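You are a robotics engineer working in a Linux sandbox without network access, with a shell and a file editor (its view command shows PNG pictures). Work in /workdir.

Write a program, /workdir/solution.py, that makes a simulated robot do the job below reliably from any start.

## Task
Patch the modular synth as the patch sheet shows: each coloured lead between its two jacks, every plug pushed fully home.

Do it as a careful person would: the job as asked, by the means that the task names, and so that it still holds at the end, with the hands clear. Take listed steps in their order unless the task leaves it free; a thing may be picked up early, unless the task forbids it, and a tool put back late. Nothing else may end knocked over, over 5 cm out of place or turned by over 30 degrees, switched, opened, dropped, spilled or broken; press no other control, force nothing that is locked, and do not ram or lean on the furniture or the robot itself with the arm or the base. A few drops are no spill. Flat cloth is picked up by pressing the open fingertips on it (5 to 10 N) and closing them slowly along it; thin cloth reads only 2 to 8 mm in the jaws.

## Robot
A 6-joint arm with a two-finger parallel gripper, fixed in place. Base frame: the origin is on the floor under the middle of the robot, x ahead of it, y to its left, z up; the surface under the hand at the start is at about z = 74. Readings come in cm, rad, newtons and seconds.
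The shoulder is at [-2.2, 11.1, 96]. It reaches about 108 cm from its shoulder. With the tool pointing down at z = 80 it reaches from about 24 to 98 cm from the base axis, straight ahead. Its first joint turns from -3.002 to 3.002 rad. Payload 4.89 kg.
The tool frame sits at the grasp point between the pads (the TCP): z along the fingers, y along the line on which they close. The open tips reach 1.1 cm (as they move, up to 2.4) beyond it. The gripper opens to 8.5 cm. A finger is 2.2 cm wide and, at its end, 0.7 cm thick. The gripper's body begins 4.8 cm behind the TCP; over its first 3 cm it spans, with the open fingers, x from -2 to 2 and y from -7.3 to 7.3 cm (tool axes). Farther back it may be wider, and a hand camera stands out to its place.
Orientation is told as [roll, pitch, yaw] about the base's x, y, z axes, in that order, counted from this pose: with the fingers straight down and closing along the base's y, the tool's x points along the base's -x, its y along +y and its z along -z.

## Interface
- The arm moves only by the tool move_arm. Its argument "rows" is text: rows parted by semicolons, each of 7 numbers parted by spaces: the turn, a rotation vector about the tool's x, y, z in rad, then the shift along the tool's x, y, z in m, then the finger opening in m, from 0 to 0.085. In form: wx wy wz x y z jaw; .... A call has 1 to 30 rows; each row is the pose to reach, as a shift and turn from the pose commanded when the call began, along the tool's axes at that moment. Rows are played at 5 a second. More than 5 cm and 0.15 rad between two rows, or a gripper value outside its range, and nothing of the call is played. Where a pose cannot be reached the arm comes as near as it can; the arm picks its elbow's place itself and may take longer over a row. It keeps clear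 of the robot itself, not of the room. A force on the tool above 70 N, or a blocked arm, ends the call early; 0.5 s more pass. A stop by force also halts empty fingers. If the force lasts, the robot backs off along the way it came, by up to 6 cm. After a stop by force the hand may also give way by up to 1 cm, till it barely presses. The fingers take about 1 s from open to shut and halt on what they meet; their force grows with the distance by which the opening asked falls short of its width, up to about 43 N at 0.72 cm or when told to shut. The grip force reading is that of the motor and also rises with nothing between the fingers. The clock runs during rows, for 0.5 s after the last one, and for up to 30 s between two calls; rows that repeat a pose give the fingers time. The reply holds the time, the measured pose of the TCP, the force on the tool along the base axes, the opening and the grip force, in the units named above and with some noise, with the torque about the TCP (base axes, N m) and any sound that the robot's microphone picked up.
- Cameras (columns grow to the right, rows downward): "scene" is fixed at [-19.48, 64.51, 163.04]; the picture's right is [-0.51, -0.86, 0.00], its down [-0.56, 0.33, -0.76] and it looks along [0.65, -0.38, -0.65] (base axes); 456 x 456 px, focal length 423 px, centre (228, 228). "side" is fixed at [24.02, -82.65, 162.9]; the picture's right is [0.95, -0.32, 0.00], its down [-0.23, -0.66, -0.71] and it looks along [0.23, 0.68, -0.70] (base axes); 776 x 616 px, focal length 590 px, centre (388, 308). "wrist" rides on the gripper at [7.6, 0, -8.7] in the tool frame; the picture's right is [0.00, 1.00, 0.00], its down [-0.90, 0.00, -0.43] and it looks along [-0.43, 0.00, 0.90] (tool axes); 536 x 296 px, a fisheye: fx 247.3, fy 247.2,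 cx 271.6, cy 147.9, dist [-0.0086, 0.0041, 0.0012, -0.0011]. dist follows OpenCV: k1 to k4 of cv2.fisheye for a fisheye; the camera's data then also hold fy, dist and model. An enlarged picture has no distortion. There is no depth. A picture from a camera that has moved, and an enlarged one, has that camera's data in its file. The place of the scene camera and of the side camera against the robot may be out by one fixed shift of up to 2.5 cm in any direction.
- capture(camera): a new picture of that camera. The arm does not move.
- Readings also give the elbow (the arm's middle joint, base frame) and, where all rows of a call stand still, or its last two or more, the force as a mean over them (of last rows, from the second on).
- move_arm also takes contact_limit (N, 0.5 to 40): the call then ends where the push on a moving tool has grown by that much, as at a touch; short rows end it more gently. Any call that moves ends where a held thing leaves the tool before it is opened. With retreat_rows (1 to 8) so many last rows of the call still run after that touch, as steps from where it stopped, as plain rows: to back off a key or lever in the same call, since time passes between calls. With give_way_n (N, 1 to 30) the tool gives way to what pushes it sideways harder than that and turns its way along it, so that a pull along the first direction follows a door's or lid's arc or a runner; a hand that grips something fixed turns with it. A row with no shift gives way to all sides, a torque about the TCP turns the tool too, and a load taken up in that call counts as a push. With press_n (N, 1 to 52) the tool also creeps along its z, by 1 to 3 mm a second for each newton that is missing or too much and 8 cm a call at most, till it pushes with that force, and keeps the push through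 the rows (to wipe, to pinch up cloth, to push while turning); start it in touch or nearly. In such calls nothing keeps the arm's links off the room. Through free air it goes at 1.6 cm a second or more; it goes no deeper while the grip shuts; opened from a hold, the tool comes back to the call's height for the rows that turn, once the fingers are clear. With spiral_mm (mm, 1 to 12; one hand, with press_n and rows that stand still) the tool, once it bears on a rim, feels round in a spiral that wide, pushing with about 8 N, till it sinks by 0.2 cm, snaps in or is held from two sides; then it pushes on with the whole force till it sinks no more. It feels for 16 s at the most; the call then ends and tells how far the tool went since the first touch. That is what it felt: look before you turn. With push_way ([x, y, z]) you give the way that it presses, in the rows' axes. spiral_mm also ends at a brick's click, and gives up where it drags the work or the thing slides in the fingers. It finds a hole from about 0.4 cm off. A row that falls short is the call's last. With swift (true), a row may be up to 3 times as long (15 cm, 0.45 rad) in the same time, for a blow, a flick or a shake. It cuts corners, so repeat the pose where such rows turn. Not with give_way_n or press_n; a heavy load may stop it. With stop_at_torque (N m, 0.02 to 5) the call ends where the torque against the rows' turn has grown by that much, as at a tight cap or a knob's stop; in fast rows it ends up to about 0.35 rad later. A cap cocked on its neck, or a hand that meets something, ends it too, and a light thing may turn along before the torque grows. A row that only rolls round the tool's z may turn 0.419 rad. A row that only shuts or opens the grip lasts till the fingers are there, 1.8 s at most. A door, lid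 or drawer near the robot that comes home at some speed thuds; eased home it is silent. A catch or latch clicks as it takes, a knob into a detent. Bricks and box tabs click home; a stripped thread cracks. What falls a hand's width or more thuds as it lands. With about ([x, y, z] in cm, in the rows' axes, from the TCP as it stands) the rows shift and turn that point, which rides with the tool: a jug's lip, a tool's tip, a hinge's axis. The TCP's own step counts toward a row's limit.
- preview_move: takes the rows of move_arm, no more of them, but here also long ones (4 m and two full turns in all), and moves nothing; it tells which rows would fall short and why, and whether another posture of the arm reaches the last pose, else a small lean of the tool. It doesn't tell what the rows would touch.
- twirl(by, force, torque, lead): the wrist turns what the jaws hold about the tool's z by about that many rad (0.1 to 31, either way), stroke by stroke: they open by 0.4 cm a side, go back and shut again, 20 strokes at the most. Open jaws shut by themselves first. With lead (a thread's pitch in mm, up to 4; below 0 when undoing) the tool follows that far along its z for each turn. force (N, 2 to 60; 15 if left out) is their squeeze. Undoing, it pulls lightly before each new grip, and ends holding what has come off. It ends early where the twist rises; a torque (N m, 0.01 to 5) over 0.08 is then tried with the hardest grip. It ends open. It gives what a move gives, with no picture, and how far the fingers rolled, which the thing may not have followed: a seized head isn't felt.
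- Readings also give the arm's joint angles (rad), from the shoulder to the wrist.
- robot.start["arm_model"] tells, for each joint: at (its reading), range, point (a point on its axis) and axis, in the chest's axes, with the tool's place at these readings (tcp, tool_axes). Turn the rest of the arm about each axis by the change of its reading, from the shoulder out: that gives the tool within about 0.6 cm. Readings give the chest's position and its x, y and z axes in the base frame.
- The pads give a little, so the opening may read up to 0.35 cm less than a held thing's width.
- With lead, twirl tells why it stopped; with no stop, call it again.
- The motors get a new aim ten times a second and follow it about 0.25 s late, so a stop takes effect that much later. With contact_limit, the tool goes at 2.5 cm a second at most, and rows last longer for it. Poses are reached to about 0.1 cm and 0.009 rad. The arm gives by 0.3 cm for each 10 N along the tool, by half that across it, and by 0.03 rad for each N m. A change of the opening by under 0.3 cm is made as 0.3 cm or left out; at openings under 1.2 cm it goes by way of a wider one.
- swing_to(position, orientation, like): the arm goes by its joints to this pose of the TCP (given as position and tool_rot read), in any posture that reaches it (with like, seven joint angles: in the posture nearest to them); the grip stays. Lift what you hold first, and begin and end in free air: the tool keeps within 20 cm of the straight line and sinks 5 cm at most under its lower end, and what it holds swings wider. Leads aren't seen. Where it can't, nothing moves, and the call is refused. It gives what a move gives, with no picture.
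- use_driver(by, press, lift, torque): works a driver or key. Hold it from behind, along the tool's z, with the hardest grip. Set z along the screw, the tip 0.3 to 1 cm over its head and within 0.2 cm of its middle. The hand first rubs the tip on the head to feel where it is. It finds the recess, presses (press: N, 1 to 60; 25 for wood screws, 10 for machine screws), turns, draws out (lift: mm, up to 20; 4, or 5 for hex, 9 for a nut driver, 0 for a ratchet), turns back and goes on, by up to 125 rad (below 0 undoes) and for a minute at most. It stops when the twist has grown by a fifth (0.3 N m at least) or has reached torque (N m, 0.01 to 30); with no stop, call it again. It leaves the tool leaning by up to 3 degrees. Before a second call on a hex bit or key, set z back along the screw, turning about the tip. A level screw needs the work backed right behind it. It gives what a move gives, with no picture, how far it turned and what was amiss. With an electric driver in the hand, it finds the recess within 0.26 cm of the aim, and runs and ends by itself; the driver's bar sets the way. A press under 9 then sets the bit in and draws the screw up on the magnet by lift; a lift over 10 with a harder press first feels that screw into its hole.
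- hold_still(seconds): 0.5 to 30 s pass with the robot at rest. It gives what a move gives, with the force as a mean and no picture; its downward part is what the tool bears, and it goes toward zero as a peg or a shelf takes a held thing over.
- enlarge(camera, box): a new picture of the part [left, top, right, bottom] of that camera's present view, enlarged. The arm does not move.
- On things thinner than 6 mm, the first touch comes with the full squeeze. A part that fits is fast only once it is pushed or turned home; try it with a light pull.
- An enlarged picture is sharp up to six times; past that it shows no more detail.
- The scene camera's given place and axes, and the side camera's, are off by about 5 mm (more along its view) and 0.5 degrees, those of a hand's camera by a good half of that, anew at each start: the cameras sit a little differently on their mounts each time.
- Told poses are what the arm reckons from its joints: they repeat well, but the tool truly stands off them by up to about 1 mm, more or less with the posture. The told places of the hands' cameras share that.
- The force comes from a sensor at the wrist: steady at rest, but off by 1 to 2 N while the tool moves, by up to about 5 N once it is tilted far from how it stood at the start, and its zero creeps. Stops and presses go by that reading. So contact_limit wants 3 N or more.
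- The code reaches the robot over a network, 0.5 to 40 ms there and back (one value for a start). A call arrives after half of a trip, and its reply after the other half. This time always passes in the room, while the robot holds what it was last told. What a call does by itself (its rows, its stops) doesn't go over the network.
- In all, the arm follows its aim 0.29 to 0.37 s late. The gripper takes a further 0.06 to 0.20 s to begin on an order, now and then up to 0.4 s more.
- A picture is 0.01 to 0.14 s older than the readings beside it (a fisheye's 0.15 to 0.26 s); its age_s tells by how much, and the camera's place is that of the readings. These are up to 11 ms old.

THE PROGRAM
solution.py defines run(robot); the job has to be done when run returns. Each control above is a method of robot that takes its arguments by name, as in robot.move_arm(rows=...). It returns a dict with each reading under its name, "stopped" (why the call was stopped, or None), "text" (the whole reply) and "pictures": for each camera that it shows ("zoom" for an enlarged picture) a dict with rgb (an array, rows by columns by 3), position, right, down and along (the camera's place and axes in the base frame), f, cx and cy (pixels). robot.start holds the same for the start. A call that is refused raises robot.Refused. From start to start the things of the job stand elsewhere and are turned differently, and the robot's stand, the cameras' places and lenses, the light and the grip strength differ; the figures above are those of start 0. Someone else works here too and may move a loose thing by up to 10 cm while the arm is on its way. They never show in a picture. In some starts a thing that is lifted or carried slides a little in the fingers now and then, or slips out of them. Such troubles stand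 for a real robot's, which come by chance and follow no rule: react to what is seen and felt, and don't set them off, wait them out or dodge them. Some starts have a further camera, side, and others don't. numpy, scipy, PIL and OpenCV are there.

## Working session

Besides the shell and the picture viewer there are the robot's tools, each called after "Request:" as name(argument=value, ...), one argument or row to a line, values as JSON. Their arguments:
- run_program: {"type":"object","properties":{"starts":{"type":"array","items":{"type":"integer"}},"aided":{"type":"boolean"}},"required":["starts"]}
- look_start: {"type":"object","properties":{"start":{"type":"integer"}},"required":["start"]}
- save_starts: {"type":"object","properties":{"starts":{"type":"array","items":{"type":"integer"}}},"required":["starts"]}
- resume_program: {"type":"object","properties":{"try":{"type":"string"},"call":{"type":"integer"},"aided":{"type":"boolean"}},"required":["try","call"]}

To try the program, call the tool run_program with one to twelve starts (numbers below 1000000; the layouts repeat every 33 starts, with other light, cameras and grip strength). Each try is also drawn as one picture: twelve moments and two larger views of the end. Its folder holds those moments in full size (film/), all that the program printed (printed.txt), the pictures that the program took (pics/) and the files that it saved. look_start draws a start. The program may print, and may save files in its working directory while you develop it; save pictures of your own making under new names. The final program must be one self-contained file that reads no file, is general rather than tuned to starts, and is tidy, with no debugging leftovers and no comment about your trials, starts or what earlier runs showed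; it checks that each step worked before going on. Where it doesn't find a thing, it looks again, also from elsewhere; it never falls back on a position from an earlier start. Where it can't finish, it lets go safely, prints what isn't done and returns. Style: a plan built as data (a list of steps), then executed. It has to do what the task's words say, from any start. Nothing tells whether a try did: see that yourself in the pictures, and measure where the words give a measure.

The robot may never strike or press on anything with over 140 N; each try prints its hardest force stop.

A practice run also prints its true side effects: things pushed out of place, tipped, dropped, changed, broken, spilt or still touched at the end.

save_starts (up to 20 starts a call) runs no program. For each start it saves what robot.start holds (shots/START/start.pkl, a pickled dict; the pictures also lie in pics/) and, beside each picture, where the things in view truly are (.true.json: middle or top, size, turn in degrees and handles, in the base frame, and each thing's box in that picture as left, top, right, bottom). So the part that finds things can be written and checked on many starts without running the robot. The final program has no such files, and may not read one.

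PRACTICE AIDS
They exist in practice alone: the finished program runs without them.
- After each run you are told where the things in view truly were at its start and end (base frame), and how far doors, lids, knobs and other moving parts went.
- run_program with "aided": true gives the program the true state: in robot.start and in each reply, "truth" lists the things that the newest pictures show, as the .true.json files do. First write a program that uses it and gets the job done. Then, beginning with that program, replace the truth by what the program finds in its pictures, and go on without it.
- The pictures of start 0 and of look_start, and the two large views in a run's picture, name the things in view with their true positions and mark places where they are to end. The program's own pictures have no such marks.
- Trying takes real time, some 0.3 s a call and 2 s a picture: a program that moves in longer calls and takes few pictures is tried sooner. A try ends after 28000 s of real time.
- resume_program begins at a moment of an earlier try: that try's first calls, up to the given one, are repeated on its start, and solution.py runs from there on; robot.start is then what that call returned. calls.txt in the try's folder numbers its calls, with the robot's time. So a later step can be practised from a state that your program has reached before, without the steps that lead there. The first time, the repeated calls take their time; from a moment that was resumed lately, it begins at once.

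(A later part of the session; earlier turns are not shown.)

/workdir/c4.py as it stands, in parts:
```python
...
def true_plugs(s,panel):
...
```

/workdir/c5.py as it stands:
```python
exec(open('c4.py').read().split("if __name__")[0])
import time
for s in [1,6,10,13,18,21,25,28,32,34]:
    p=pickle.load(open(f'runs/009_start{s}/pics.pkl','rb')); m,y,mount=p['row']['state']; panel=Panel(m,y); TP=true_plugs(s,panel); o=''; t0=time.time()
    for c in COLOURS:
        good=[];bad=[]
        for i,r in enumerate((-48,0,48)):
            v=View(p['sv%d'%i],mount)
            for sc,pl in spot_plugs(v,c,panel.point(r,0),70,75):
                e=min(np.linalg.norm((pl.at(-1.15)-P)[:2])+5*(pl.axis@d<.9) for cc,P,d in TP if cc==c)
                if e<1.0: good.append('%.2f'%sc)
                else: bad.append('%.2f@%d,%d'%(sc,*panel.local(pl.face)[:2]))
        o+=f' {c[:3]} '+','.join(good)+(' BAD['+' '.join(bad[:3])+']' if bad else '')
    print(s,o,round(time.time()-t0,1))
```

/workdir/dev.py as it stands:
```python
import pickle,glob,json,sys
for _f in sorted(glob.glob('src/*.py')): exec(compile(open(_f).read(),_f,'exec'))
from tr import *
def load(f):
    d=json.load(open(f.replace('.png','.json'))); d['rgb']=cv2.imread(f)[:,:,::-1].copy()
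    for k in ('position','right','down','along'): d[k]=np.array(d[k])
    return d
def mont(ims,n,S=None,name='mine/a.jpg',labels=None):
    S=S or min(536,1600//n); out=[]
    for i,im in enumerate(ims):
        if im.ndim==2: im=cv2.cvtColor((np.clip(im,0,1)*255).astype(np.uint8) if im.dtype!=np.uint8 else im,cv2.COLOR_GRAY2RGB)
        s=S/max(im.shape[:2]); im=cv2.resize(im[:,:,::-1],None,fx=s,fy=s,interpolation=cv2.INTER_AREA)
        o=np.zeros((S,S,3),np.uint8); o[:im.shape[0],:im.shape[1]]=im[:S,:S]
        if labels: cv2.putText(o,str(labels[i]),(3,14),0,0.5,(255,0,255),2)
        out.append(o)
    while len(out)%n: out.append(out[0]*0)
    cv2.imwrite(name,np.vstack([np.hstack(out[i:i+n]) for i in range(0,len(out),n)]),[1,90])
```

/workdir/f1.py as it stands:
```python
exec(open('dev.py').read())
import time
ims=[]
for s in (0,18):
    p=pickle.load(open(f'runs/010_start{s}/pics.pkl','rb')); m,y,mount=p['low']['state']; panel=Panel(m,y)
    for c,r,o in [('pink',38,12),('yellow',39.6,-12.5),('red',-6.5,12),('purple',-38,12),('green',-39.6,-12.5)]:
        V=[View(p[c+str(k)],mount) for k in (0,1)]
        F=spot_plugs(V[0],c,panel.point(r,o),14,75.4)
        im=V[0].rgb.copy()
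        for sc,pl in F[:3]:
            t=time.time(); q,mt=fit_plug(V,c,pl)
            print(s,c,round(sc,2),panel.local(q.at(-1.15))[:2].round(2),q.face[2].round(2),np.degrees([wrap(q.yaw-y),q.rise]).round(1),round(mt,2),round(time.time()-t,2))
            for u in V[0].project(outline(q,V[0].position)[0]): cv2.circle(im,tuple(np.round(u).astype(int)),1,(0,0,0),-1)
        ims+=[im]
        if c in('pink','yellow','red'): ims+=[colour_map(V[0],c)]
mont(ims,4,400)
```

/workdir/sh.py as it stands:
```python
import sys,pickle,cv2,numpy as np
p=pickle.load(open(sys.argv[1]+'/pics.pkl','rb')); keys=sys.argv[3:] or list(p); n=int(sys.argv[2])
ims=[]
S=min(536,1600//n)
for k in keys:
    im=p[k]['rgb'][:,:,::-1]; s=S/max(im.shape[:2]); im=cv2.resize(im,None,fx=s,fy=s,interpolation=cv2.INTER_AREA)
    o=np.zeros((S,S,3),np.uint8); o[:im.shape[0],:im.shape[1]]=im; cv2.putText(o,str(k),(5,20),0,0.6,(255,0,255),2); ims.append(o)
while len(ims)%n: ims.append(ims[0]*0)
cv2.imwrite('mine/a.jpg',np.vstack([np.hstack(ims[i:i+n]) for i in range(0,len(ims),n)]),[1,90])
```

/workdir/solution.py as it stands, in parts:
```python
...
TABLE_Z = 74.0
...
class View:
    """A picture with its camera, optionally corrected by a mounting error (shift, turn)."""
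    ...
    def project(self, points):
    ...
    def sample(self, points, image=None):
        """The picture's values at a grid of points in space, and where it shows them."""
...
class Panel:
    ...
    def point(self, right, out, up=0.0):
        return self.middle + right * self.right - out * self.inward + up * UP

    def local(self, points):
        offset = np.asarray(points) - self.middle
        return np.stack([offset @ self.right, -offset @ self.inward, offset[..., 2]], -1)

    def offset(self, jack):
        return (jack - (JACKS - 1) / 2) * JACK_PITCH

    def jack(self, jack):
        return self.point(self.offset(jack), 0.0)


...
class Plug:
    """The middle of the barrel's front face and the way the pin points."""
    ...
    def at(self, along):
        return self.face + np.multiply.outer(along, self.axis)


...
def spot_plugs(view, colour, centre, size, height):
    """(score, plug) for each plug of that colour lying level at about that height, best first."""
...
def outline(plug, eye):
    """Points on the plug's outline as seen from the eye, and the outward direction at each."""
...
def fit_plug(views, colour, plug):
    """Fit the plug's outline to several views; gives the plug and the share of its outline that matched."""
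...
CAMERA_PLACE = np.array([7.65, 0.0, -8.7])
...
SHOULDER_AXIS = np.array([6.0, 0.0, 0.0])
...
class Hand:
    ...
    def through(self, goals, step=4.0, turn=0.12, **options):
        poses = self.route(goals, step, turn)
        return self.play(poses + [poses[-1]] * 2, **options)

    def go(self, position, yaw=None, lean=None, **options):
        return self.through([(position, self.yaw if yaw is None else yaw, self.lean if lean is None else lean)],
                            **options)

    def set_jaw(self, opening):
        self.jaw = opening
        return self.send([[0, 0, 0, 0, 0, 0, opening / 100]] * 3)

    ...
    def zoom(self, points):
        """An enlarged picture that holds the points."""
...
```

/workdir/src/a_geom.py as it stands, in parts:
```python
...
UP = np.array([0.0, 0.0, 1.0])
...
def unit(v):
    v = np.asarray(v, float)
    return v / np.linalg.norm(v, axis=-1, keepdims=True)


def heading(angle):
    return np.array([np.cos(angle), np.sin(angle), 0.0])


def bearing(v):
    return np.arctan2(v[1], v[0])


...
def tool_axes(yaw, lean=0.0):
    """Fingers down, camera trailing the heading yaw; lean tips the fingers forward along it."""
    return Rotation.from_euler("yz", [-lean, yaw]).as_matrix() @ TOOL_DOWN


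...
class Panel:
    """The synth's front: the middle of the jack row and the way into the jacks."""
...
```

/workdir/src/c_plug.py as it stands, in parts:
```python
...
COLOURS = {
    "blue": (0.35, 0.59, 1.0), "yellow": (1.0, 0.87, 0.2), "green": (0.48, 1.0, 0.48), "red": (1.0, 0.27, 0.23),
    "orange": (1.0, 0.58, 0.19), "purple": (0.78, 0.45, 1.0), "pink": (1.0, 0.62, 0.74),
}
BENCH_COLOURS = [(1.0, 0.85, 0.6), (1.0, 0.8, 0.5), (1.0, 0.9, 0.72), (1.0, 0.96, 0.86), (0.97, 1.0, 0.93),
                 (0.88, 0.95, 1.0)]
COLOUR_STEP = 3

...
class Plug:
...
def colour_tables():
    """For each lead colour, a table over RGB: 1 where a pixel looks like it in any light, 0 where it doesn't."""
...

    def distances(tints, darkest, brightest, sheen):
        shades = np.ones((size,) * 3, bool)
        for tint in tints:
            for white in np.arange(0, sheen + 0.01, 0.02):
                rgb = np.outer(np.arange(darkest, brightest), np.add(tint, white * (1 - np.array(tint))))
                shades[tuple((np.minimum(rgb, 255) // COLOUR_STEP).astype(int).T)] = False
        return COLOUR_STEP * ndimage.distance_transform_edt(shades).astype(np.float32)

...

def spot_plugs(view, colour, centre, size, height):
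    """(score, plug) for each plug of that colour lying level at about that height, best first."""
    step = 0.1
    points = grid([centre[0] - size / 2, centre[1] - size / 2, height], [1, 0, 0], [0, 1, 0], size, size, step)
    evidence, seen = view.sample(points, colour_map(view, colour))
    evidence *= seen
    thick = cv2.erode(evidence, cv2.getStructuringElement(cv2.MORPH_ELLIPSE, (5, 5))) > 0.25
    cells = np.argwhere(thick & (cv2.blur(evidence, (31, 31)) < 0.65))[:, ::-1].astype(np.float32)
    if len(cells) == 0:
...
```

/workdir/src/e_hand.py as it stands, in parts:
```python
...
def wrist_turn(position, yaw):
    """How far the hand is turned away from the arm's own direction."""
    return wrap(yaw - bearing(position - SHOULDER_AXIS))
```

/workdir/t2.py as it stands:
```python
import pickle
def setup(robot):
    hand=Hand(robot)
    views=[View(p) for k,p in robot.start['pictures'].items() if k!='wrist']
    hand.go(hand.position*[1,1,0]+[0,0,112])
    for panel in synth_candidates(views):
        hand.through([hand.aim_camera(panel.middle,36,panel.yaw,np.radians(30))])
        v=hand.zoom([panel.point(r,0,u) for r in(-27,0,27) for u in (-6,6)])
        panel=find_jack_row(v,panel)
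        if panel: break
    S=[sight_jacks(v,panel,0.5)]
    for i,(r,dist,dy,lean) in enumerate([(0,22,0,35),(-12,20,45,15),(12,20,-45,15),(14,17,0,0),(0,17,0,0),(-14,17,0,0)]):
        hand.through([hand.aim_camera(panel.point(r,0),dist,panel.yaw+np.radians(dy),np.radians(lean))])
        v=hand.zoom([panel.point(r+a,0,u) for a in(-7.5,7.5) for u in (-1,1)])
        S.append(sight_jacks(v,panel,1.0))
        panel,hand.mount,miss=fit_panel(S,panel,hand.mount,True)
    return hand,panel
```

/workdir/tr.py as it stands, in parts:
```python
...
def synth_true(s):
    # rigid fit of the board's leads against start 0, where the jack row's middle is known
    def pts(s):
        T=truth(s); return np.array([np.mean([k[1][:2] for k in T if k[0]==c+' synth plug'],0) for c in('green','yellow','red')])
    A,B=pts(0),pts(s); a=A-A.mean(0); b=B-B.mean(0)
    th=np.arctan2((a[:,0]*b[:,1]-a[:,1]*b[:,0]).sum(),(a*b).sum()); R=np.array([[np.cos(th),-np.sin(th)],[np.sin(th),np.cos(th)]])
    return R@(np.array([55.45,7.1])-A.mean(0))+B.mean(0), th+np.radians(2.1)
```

```bash
cd /workdir; python3 - <<'E'
s=open('src/c_plug.py').read()
s=s.replace('''BENCH_COLOURS = [(1.0, 0.85, 0.6), (1.0, 0.8, 0.5), (1.0, 0.9, 0.72), (1.0, 0.96, 0.86), (0.97, 1.0, 0.93),
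                 (0.88, 0.95, 1.0)]
''','''BENCH_COLOURS = [(1.0, 0.85, 0.64), (1.0, 0.9, 0.72), (1.0, 0.96, 0.86), (0.97, 1.0, 0.93), (0.88, 0.95, 1.0)]
SHADED_WOOD = (1.0, 0.8, 0.53)
''')
a=s.index('    def distances'); b=s.index('def spot_plugs')
s=s[:a]+'''    def distances(tints, darkest, brightest, sheen=0.0):
        shades = np.ones((size,) * 3, bool)
        light = np.arange(darkest, brightest)[:, None]
        for tint in np.array(tints):
            for white in np.linspace(0, sheen, 16):
                rgb = light * (tint + white * np.clip(light / 200, 1, 2) * (1 - tint))
                shades[tuple((np.minimum(rgb, 253) // COLOUR_STEP).astype(int).T)] = False
        return COLOUR_STEP * ndimage.distance_transform_edt(shades).astype(np.float32)

    def nearer(own, other):
        tolerance = 10 + 0.2 * COLOUR_STEP * np.indices(own.shape).max(0)
        margin = np.clip(0.5 + (other - own) / (other + own + 6), 0, 1)
        return (margin * np.clip(2 - 1.5 * own / tolerance, 0, 1)).astype(np.float32)

    away = {name: distances([tint], 45, 330 if name == "yellow" else 450, 0.17) for name, tint in COLOURS.items()}
    bench = np.minimum(distances(BENCH_COLOURS, 0, 340), distances([SHADED_WOOD], 0, 230))
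    tables = {name: nearer(own, np.min([bench] + [away[rival] for rival in away if rival != name], 0))
              for name, own in away.items()}
    return tables | {None: nearer(np.min(list(away.values()), 0), bench)}


def colour_map(view, colour=None):
    """How much each pixel looks like the lead of that colour (or like any lead), blurred rim included."""
    shades = tuple(np.moveaxis(cv2.GaussianBlur(view.rgb, (0, 0), 0.6) // COLOUR_STEP, -1, 0))
    tables = colour_tables()
    return np.minimum(tables[None][shades], cv2.dilate(tables[colour][shades], np.ones((3, 3), np.uint8)))


'''+s[b:]
open('src/c_plug.py','w').write(s)
s=open('c5.py').read()
s=s.replace("else: bad.append(","elif sc>0.5: bad.append(")
open('c5.py','w').write(s)
E
python3 c5.py; python3 f1.py | grep -E "pink|yellow"
```

```text
1  blu 0.93,0.92 yel 0.89,0.85 gre 0.80,0.80 red 0.98,0.97 BAD[0.51@-61,23] ora 0.94,0.93 pur 0.96,0.94 pin 0.96,0.91 4.6
6  blu 0.96,0.95 yel 0.96,0.92 gre 0.91,0.89 red 0.98,0.96 ora 1.00,1.00 BAD[0.56@29,-16] pur 0.97,0.95 pin 0.98,0.97 3.5
10  blu 0.95,0.95 yel 0.56,0.50 gre 0.94,0.89 red 0.96,0.92 ora 0.81,0.74 pur 0.95,0.95 pin 0.78,0.72 5.0
13  blu 0.97,0.97 yel 0.91,0.90 gre 0.96,0.94 red 0.91,0.88 BAD[0.69@-73,-23] ora 0.98,0.95 pur 0.84,0.76 pin 0.84,0.84 3.7
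18  blu 0.95,0.92 yel  gre 0.90,0.89 red 0.98,0.98 ora 0.88,0.84 BAD[0.58@29,-1] pur 0.94,0.93 pin 0.74,0.69 3.6
21  blu 0.95,0.95 yel 0.97,0.93 gre 0.93,0.92 red 0.96,0.95 ora 0.98,0.97 pur 0.96,0.94 pin 0.99,0.98 3.5
25  blu 0.96,0.94 yel 0.90,0.83 gre 0.79,0.78 red 0.85,0.80 BAD[0.63@-73,-23 0.61@-68,-23] ora 0.98,0.98 pur 0.75,0.65 pin 0.55,0.49 3.3
28  blu 0.97,0.95 yel 0.74,0.65 gre 0.89,0.85 BAD[0.59@-8,-38] red 0.99,0.98 ora 0.96,0.96 BAD[0.51@29,-1 0.55@68,-28] pur 0.92,0.91 pin 0.88,0.85 BAD[0.50@-76,15] 3.3
32  blu 0.98,0.98 yel 0.94,0.92 gre 0.82,0.81 red 0.83,0.76 ora 0.93,0.93 pur 0.84,0.78 pin 0.76,0.74 3.7
34  blu 0.96,0.95 yel 0.79,0.76 gre 0.88,0.85 red 0.96,0.95 BAD[0.50@-72,23] ora 0.97,0.96 pur 0.93,0.93 pin 0.73,0.68 3.7
0 pink 0.58 [38.91 10.07] 75.33 [-90.1   0.2] 1.0 0.13
0 pink 0.56 [38.91 14.26] 75.32 [-90.    0.4] 1.0 0.1
0 pink 0.3 [37.58 10.06] 74.67 [ 89.8 -21.7] 0.57 0.14
0 yellow 0.68 [ 37.4  -12.43] 75.4 [ 0.4 -0.6] 0.98 0.06
0 yellow 0.61 [ 41.6  -12.45] 75.34 [-0.1 -1.5] 1.0 0.07
0 yellow 0.42 [37.77 -5.45] 74.71 [-179.7  -24.5] 0.34 0.1
18 pink 0.57 [38.87 14.19] 75.18 [-89.9  -0.8] 1.0 0.06
18 pink 0.56 [38.85  9.99] 75.23 [-90.    0.2] 1.0 0.06
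18 pink 0.32 [40.17  9.99] 75.22 [90.  -0.5] 0.5 0.11
```

```bash
cd /workdir; cat > g3.py <<'E'
exec(open('c4.py').read().split("if __name__")[0])
def stretch(position, axes):
    a=axes[:,2]; P5=position-24.2*a-[6,0,96]; r=np.hypot(*P5[:2]); q1=bearing(P5)-np.arcsin(13.3/r)
    n=heading(q1+np.pi/2); u=unit(np.cross(a,n)); P4=P5-10*u-13.3*n
    return np.linalg.norm(P4)
for s in range(33):
    m,y=synth_true(s); panel=Panel([*m,84.7],y); o=f'{s} r{np.hypot(*m):.0f} b{np.degrees(bearing(m)-y):.0f} '
    TP=true_plugs(s,panel)
    for i in range(0,len(TP),2):
        res=[]
        for c,P,d in TP[i:i+2]:
            L=[l for l in range(-40,61,5) if stretch(P+UP*2,tool_axes(bearing(d),np.radians(l)))<80.8]
            res.append(min(L,key=abs) if L else 99)
        if any(res): o+=f' {c[:3]}{res}@{np.hypot(*(P[:2]-[6,0])):.0f},{np.degrees(wrist_turn(P,bearing(d))):.0f}'
    print(o)
E
python3 g3.py
```

```text
0 r56 b5  blu[15, 10]@96,-13
1 r70 b-1  blu[10, 10]@94,-2
2 r56 b7 
3 r56 b7 
4 r70 b-4  ora[0, 30]@95,72
5 r76 b-8  blu[20, 15]@98,-2 ora[99, 99]@105,77 yel[10, 15]@96,30
6 r62 b-12 
7 r66 b-3  ora[5, 10]@94,12
8 r61 b2 
9 r61 b-7 
10 r63 b-10  blu[5, 5]@93,-4
11 r67 b-7  blu[15, 10]@93,-38 ora[5, 20]@96,54
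12 r56 b-9 
13 r60 b1  blu[35, 20]@97,-44
14 r61 b-8  ora[5, 15]@95,33
15 r61 b-3  blu[5, 5]@93,5
16 r76 b-6  blu[15, 10]@94,-28 ora[25, 35]@101,32 yel[10, 15]@96,28 gre[0, 5]@92,-24
17 r71 b-2 
18 r61 b-7  blu[10, 10]@95,-4
19 r61 b-3  blu[30, 5]@92,-63
20 r66 b2  blu[15, 10]@94,-24
21 r67 b-11  blu[5, 5]@93,0
22 r62 b-2 
23 r62 b-12  ora[15, 20]@98,24
24 r71 b-6  blu[99, 20]@96,-51 ora[5, 10]@94,12
25 r67 b-12  ora[99, 99]@105,52
26 r76 b2  blu[10, 0]@90,-64 ora[5, 5]@93,6 gre[10, 15]@97,-30
27 r65 b-3  blu[10, 5]@92,-31
28 r66 b6  blu[20, 20]@98,-11
29 r76 b-7  blu[99, 25]@97,-51 ora[25, 45]@101,46 yel[10, 15]@96,29 gre[0, 5]@92,-24
30 r76 b2  blu[15, 5]@93,-32 gre[10, 15]@97,-30
31 r73 b-5  blu[5, 0]@89,-56 ora[20, 25]@99,23 yel[0, 5]@92,29
32 r71 b-6  blu[20, 10]@94,-40
```

```bash
cd /workdir; cat > src/f_job.py <<'E'


FINGER_TIP = 2.4
GRIP_BEHIND_FACE = 1.55
GRIP_BELOW_TCP = 2.05
HOVER_Z = 97.0


def stretch(position, yaw, lean):
    """How far the arm has to stretch from its shoulder to its wrist for that pose."""
    fingers = tool_axes(yaw, lean)[:, 2]
    wrist = position - 24.2 * fingers - SHOULDER_AXIS - 96 * UP
    aside = heading(bearing(wrist) - np.arcsin(13.3 / np.hypot(*wrist[:2])) + np.pi / 2)
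    return np.linalg.norm(wrist - 10 * unit(np.cross(fingers, aside)) - 13.3 * aside)


def stereo(hand, target, across, span, yaw, height=25.0, base=6.0):
    """Two enlarged views of the target from above, apart along `across`."""
    views = []
    sides = sorted((1, -1), key=lambda sign: -sign * across @ (hand.position - target))
    for sign in sides:
        eye = target + height * UP + sign * base * across - 7 * heading(yaw)
        hand.go(eye - tool_axes(yaw) @ CAMERA_PLACE, yaw, 0.0)
        views.append(hand.zoom([target + [a, b, 0] for a in (-span, span) for b in (-span, span)]))
    return views


def plug_contrast(view, evidence, plug):
    points, normals = outline(plug, view.position)
    levels, _ = view.sample(np.stack([points - 0.2 * normals, points + 0.2 * normals]), evidence)
    return np.mean(levels[0] - levels[1])


def place_plugs(views, colour, centre, size):
    """(match, plug) for the plugs of that colour that the views agree on, best first."""
    maps = [colour_map(view, colour) for view in views]
    found = []
    for first, view in enumerate(views):
        for _, guess in spot_plugs(view, colour, centre, size, centre[2])[:4]:
            sight = guess.face - view.position
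            trials = [Plug(view.position + sight * (z - view.position[2]) / sight[2], guess.axis)
                      for z in np.arange(TABLE_Z + 0.3, TABLE_Z + 12, 0.3)]
            guess = max(trials, key=lambda trial: plug_contrast(views[first - 1], maps[first - 1], trial))
            plug, match = fit_plug(views, colour, guess)
            found.append((match, plug))
    found.sort(key=lambda pair: -pair[0])
    return [pair for index, pair in enumerate(found) if pair[0] > 0.6
            and all(np.linalg.norm(pair[1].at(-1.3) - other.at(-1.3)) > 0.8 or False for _, other in found[:index])]


def take(hand, plug):
    yaw, lean = plug.yaw, plug.rise
    goal = plug.at(-GRIP_BEHIND_FACE) - GRIP_BELOW_TCP * tool_axes(yaw, lean)[:, 2]
    hand.jaw = 2.2
    hand.through([(goal * [1, 1, 0] + hand.position[2] * UP, yaw, lean), (goal + 1.2 * UP, yaw, lean)], step=3.0)
    touched = hand.go(goal - 0.25 * UP, yaw, lean, step=0.2, contact_limit=4)
    print("take", touched, (hand.position - goal).round(2), hand.force)
    hand.go(goal * [1, 1, 0] + (hand.position[2] + (0.15 if touched else 0.25)) * UP, yaw, lean)
    hand.set_jaw(0.0)
    print("width", hand.width)
E
cat > t4.py <<'E'
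def snap(robot,hand,pics,key,P,R=30):
    for cam in ('side','scene'):
        if cam in robot.start['pictures']:
            v=View(robot.start['pictures'][cam]); uv=v.project(P); r=R*v.focal[0]/np.linalg.norm(P-v.position); h,w=v.rgb.shape[:2]
            box=[int(max(uv[0]-r,0)),int(max(uv[1]-r,0)),int(min(uv[0]+r,w)),int(min(uv[1]+r,h))]
            pics[key+cam]=robot.enlarge(camera=cam,box=box)['pictures']['zoom']
def run(robot):
    hand,panel=setup(robot); pics={}
    hand.go(panel.point(0,10,14))
    c='red'; P=panel.point(-7.3,12,-9.3); yaw=panel.yaw+np.pi/2
    V=stereo(hand,P,heading(yaw+np.pi/2),6,yaw)
    F=place_plugs(V,c,P,12); print([(round(m,2),panel.local(p.face).round(2)) for m,p in F])
    plug=min(F,key=lambda f:panel.local(f[1].face)[1])[1]
    take(hand,plug)
    for h in (9.3,10,10,10):
        hand.go(hand.position+h*UP); robot.hold_still(seconds=1)
        snap(robot,hand,pics,'h%d'%hand.position[2],hand.position*[1,1,0]+UP*(hand.position[2]+74)/2)
    pics['held']=hand.zoom([hand.position+hand.axes@[a,b,2] for a in(-3.5,3.5) for b in (-2,2)]).picture
    hand.go(panel.point(panel.offset(5),5,32),panel.yaw,0); robot.hold_still(seconds=1)
    snap(robot,hand,pics,'over',panel.point(0,10,10))
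    hand.go(panel.point(panel.offset(5),2.0+GRIP_BEHIND_FACE,GRIP_BELOW_TCP),panel.yaw,0,step=2)
    snap(robot,hand,pics,'down',panel.point(0,10,-3))
    for d in np.arange(1.6,-0.9,-0.1):
        hand.go(panel.point(panel.offset(5),d+GRIP_BEHIND_FACE,GRIP_BELOW_TCP),panel.yaw,0)
        l=panel.local(hand.position)-[panel.offset(5),GRIP_BEHIND_FACE,GRIP_BELOW_TCP]; f=panel.local(panel.middle+hand.force)
        print(round(d,1),l.round(2),f.round(1),[x for x in hand.reply['text'].split('\n') if 'sound' in x.lower() or 'click' in x.lower()])
        if f[1]>50: break
    print(hand.reply['text'],list(hand.reply))
    pics['in']=hand.zoom([hand.position+hand.axes@[a,b,2] for a in(-3.5,3.5) for b in (-2,2)]).picture
    hand.go(hand.position-panel.inward*0.1); hand.set_jaw(1.7); hand.go(hand.position+10*UP); hand.set_jaw(8.5)
    V=stereo(hand,panel.point(panel.offset(5),1.3),panel.right,4,panel.yaw,18); pics['top']=V[0].picture
    q,m=fit_plug(V,c,Plug(panel.jack(5),panel.inward)); print(panel.local(q.face)-[panel.offset(5),0,0],m)
    pickle.dump(pics,open('pics.pkl','wb'))
E
cat src/*.py t2.py t4.py > solution.py
```

```text
(no output)
```

Request:
run_program(
  starts=[0],
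)

```text
start 0: the program ran to its end; ended at 102 s after 82 calls; force stops 0; side effects: none; picture: runs/011_start0/film.png
truly, at the start (base frame, cm): blue synth lead middle [67.9, 59.9, 74.2]; blue synth plug middle [76.0, 66.5, 74.5], turned 72.0 degrees; blue synth plug middle [78.0, 62.8, 74.5], turned 28.0 degrees; yellow synth lead middle [59.1, -32.4, 75.1]; yellow synth plug middle [69.3, -29.9, 75.4], turned -34.0 degrees; yellow synth plug middle [69.4, -34.1, 75.4], turned -73.0 degrees; green synth lead middle [56.1, 46.6, 75.1]; green synth plug middle [66.3, 49.0, 75.4], turned 83.0 degrees; green synth plug middle [66.5, 44.8, 75.4], turned -55.0 degrees; red synth lead middle [43.5, 3.6, 75.1]; red synth plug middle [41.0, 13.8, 75.4], turned 163.0 degrees; red synth plug middle [45.2, 14.0, 75.4], turned 169.0 degrees; orange synth lead middle [60.6, -54.8, 74.2]; orange synth plug middle [68.9, -48.4, 74.5], turned -23.0 degrees; orange synth plug middle [70.7, -52.2, 74.5], turned -52.0 degrees; purple synth lead middle [42.3, 35.1, 75.1]
truly, at the end (base frame, cm): blue synth lead middle [67.9, 59.9, 74.2]; blue synth plug middle [76.0, 66.5, 74.5], turned 72.0 degrees; blue synth plug middle [78.0, 62.8, 74.5], turned 28.0 degrees; yellow synth lead middle [59.1, -32.4, 75.1]; yellow synth plug middle [69.3, -29.9, 75.4], turned -74.0 degrees; yellow synth plug middle [69.4, -34.1, 75.4], turned -77.0 degrees; green synth lead middle [56.1, 46.6, 75.1]; green synth plug middle [66.4, 49.0, 75.4], turned 72.0 degrees; green synth plug middle [66.5, 44.8, 75.4], turned -34.0 degrees; red synth lead middle [44.3, 11.9, 78.5]; red synth plug middle [47.5, 21.8, 75.4], turned -43.0 degrees; red synth plug middle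 [55.2, 13.6, 84.7], turned -14.0 degrees; orange synth lead middle [60.6, -54.8, 74.2]; orange synth plug middle [68.9, -48.4, 74.5], turned -23.0 degrees; orange synth plug middle [70.7, -52.2, 74.5], turned -52.0 degrees; purple synth lead middle [42.3, 35.1, 75.1]
[(np.float64(1.0), array([-8.55, 14.28, -9.33])), (np.float64(1.0), array([-8.55, 10.08, -9.33]))]
take stopped in row 10: the force on the tool changed by as much as was asked; the commanded pose now lies on the row's line, as far along as the tool got [ 0.03 -0.02 -0.13] [-0.25  0.3   4.19]
width 0.95
1.6 [ 0.01  1.65 -0.01] [-0.1  0.2 -0.1] []
1.5 [-0.01  1.46 -0.03] [ 0.2  0.3 -0.3] []
1.4 [ 0.04  1.4  -0.02] [ 0.1  0.4 -0.3] []
1.3 [-0.03  1.34  0.07] [-0.2  0.3 -0.3] []
1.2 [-0.03  1.14 -0.  ] [-0.   0.6  0. ] []
1.1 [-0.02  1.11 -0.04] [-0.6  0.3 -0.4] []
1.0 [-0.01  1.06 -0.04] [-1.8  1.5  0. ] []
0.9 [-0.01  0.91 -0.01] [-1.9  2.6 -1.5] []
0.8 [ 0.01  0.87 -0.01] [-3.7  3.7 -2. ] []
0.7 [-0.    0.66 -0.02] [-1.9  2.4 -2.7] []
0.6 [-0.01  0.57 -0.03] [-1.9  2.6 -2.6] []
0.5 [-0.01  0.57 -0.03] [-2.3  1.9 -2.7] []
0.4 [ 0.    0.46 -0.01] [-2.7  6.4 -4.2] []
0.3 [-0.    0.39 -0.01] [-2.9  7.7 -4.2] []
0.2 [ 0.04  0.12 -0.03] [-2.1  6.9 -4.2] []
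0.1 [ 0.01  0.11 -0.02] [-2.2  6.3 -4.1] []
-0.0 [-0.01  0.03 -0.03] [-2.5  6.9 -4.1] []
-0.1 [-0.01 -0.07 -0.04] [-0.9  7.3 -5.9] []
-0.2 [-0.   -0.1  -0.04] [-1.7 11.9 -4.9] []
-0.3 [ 0.01 -0.13 -0.01] [-1.  15.5 -5.7] []
-0.4 [-0.1  -0.45 -0.03] [-4.4 13.5 -5.3] []
-0.5 [-0.08 -0.45 -0.04] [-6.7 14.4 -6.3] []
-0.6 [-0.08 -0.57  0.08] [-8.8 16.5 -5.4] []
-0.7 [-0.07 -0.63  0.17] [-9.8 19.5 -2.4] []
-0.8 [-0.02 -1.04 -0.05] [-11.8   9.9  -4. ] []
clock: 91.6
position: [54.74, 13.59, 86.73]
tool_rot: [-0.004, -0.014, 0.033]
wrist_force: [-10.8, 12.2, -3.6]
mean force: [-10.37, 11.45, -4.03]
ft_torque: [0.19, 0.3, 0.17]
grip_width: 0.95
grip_force: 43.0
joint angles: [0.003, 0.23, 0.0, 2.086, 2.33, 1.573, -0.028]
elbow: [15.69, 0.71, 137.4]
joints allow a turn about the tool's z of: [2.967, -2.967]
chest position: [-0.01, 0.03, 96.0]
chest axes: [[1.0, 0.0, 0.0002], [0.0, 1.0, -0.0003], [-0.0002, 0.0003, 1.0]] ['stopped', 'text', 'clock', 'position', 'tool_rot', 'wrist_force', 'mean force', 'ft_torque', 'grip_width', 'grip_force', 'joint angles', 'elbow', "joints allow a turn about the tool's z of", 'chest position', 'chest axes', 'pictures']
[-0.00976843 -1.02438503  0.1079399 ] 1.0
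```

```bash
cd /workdir; python3 sh.py runs/011_start0 4
```

```text
(no output)
```

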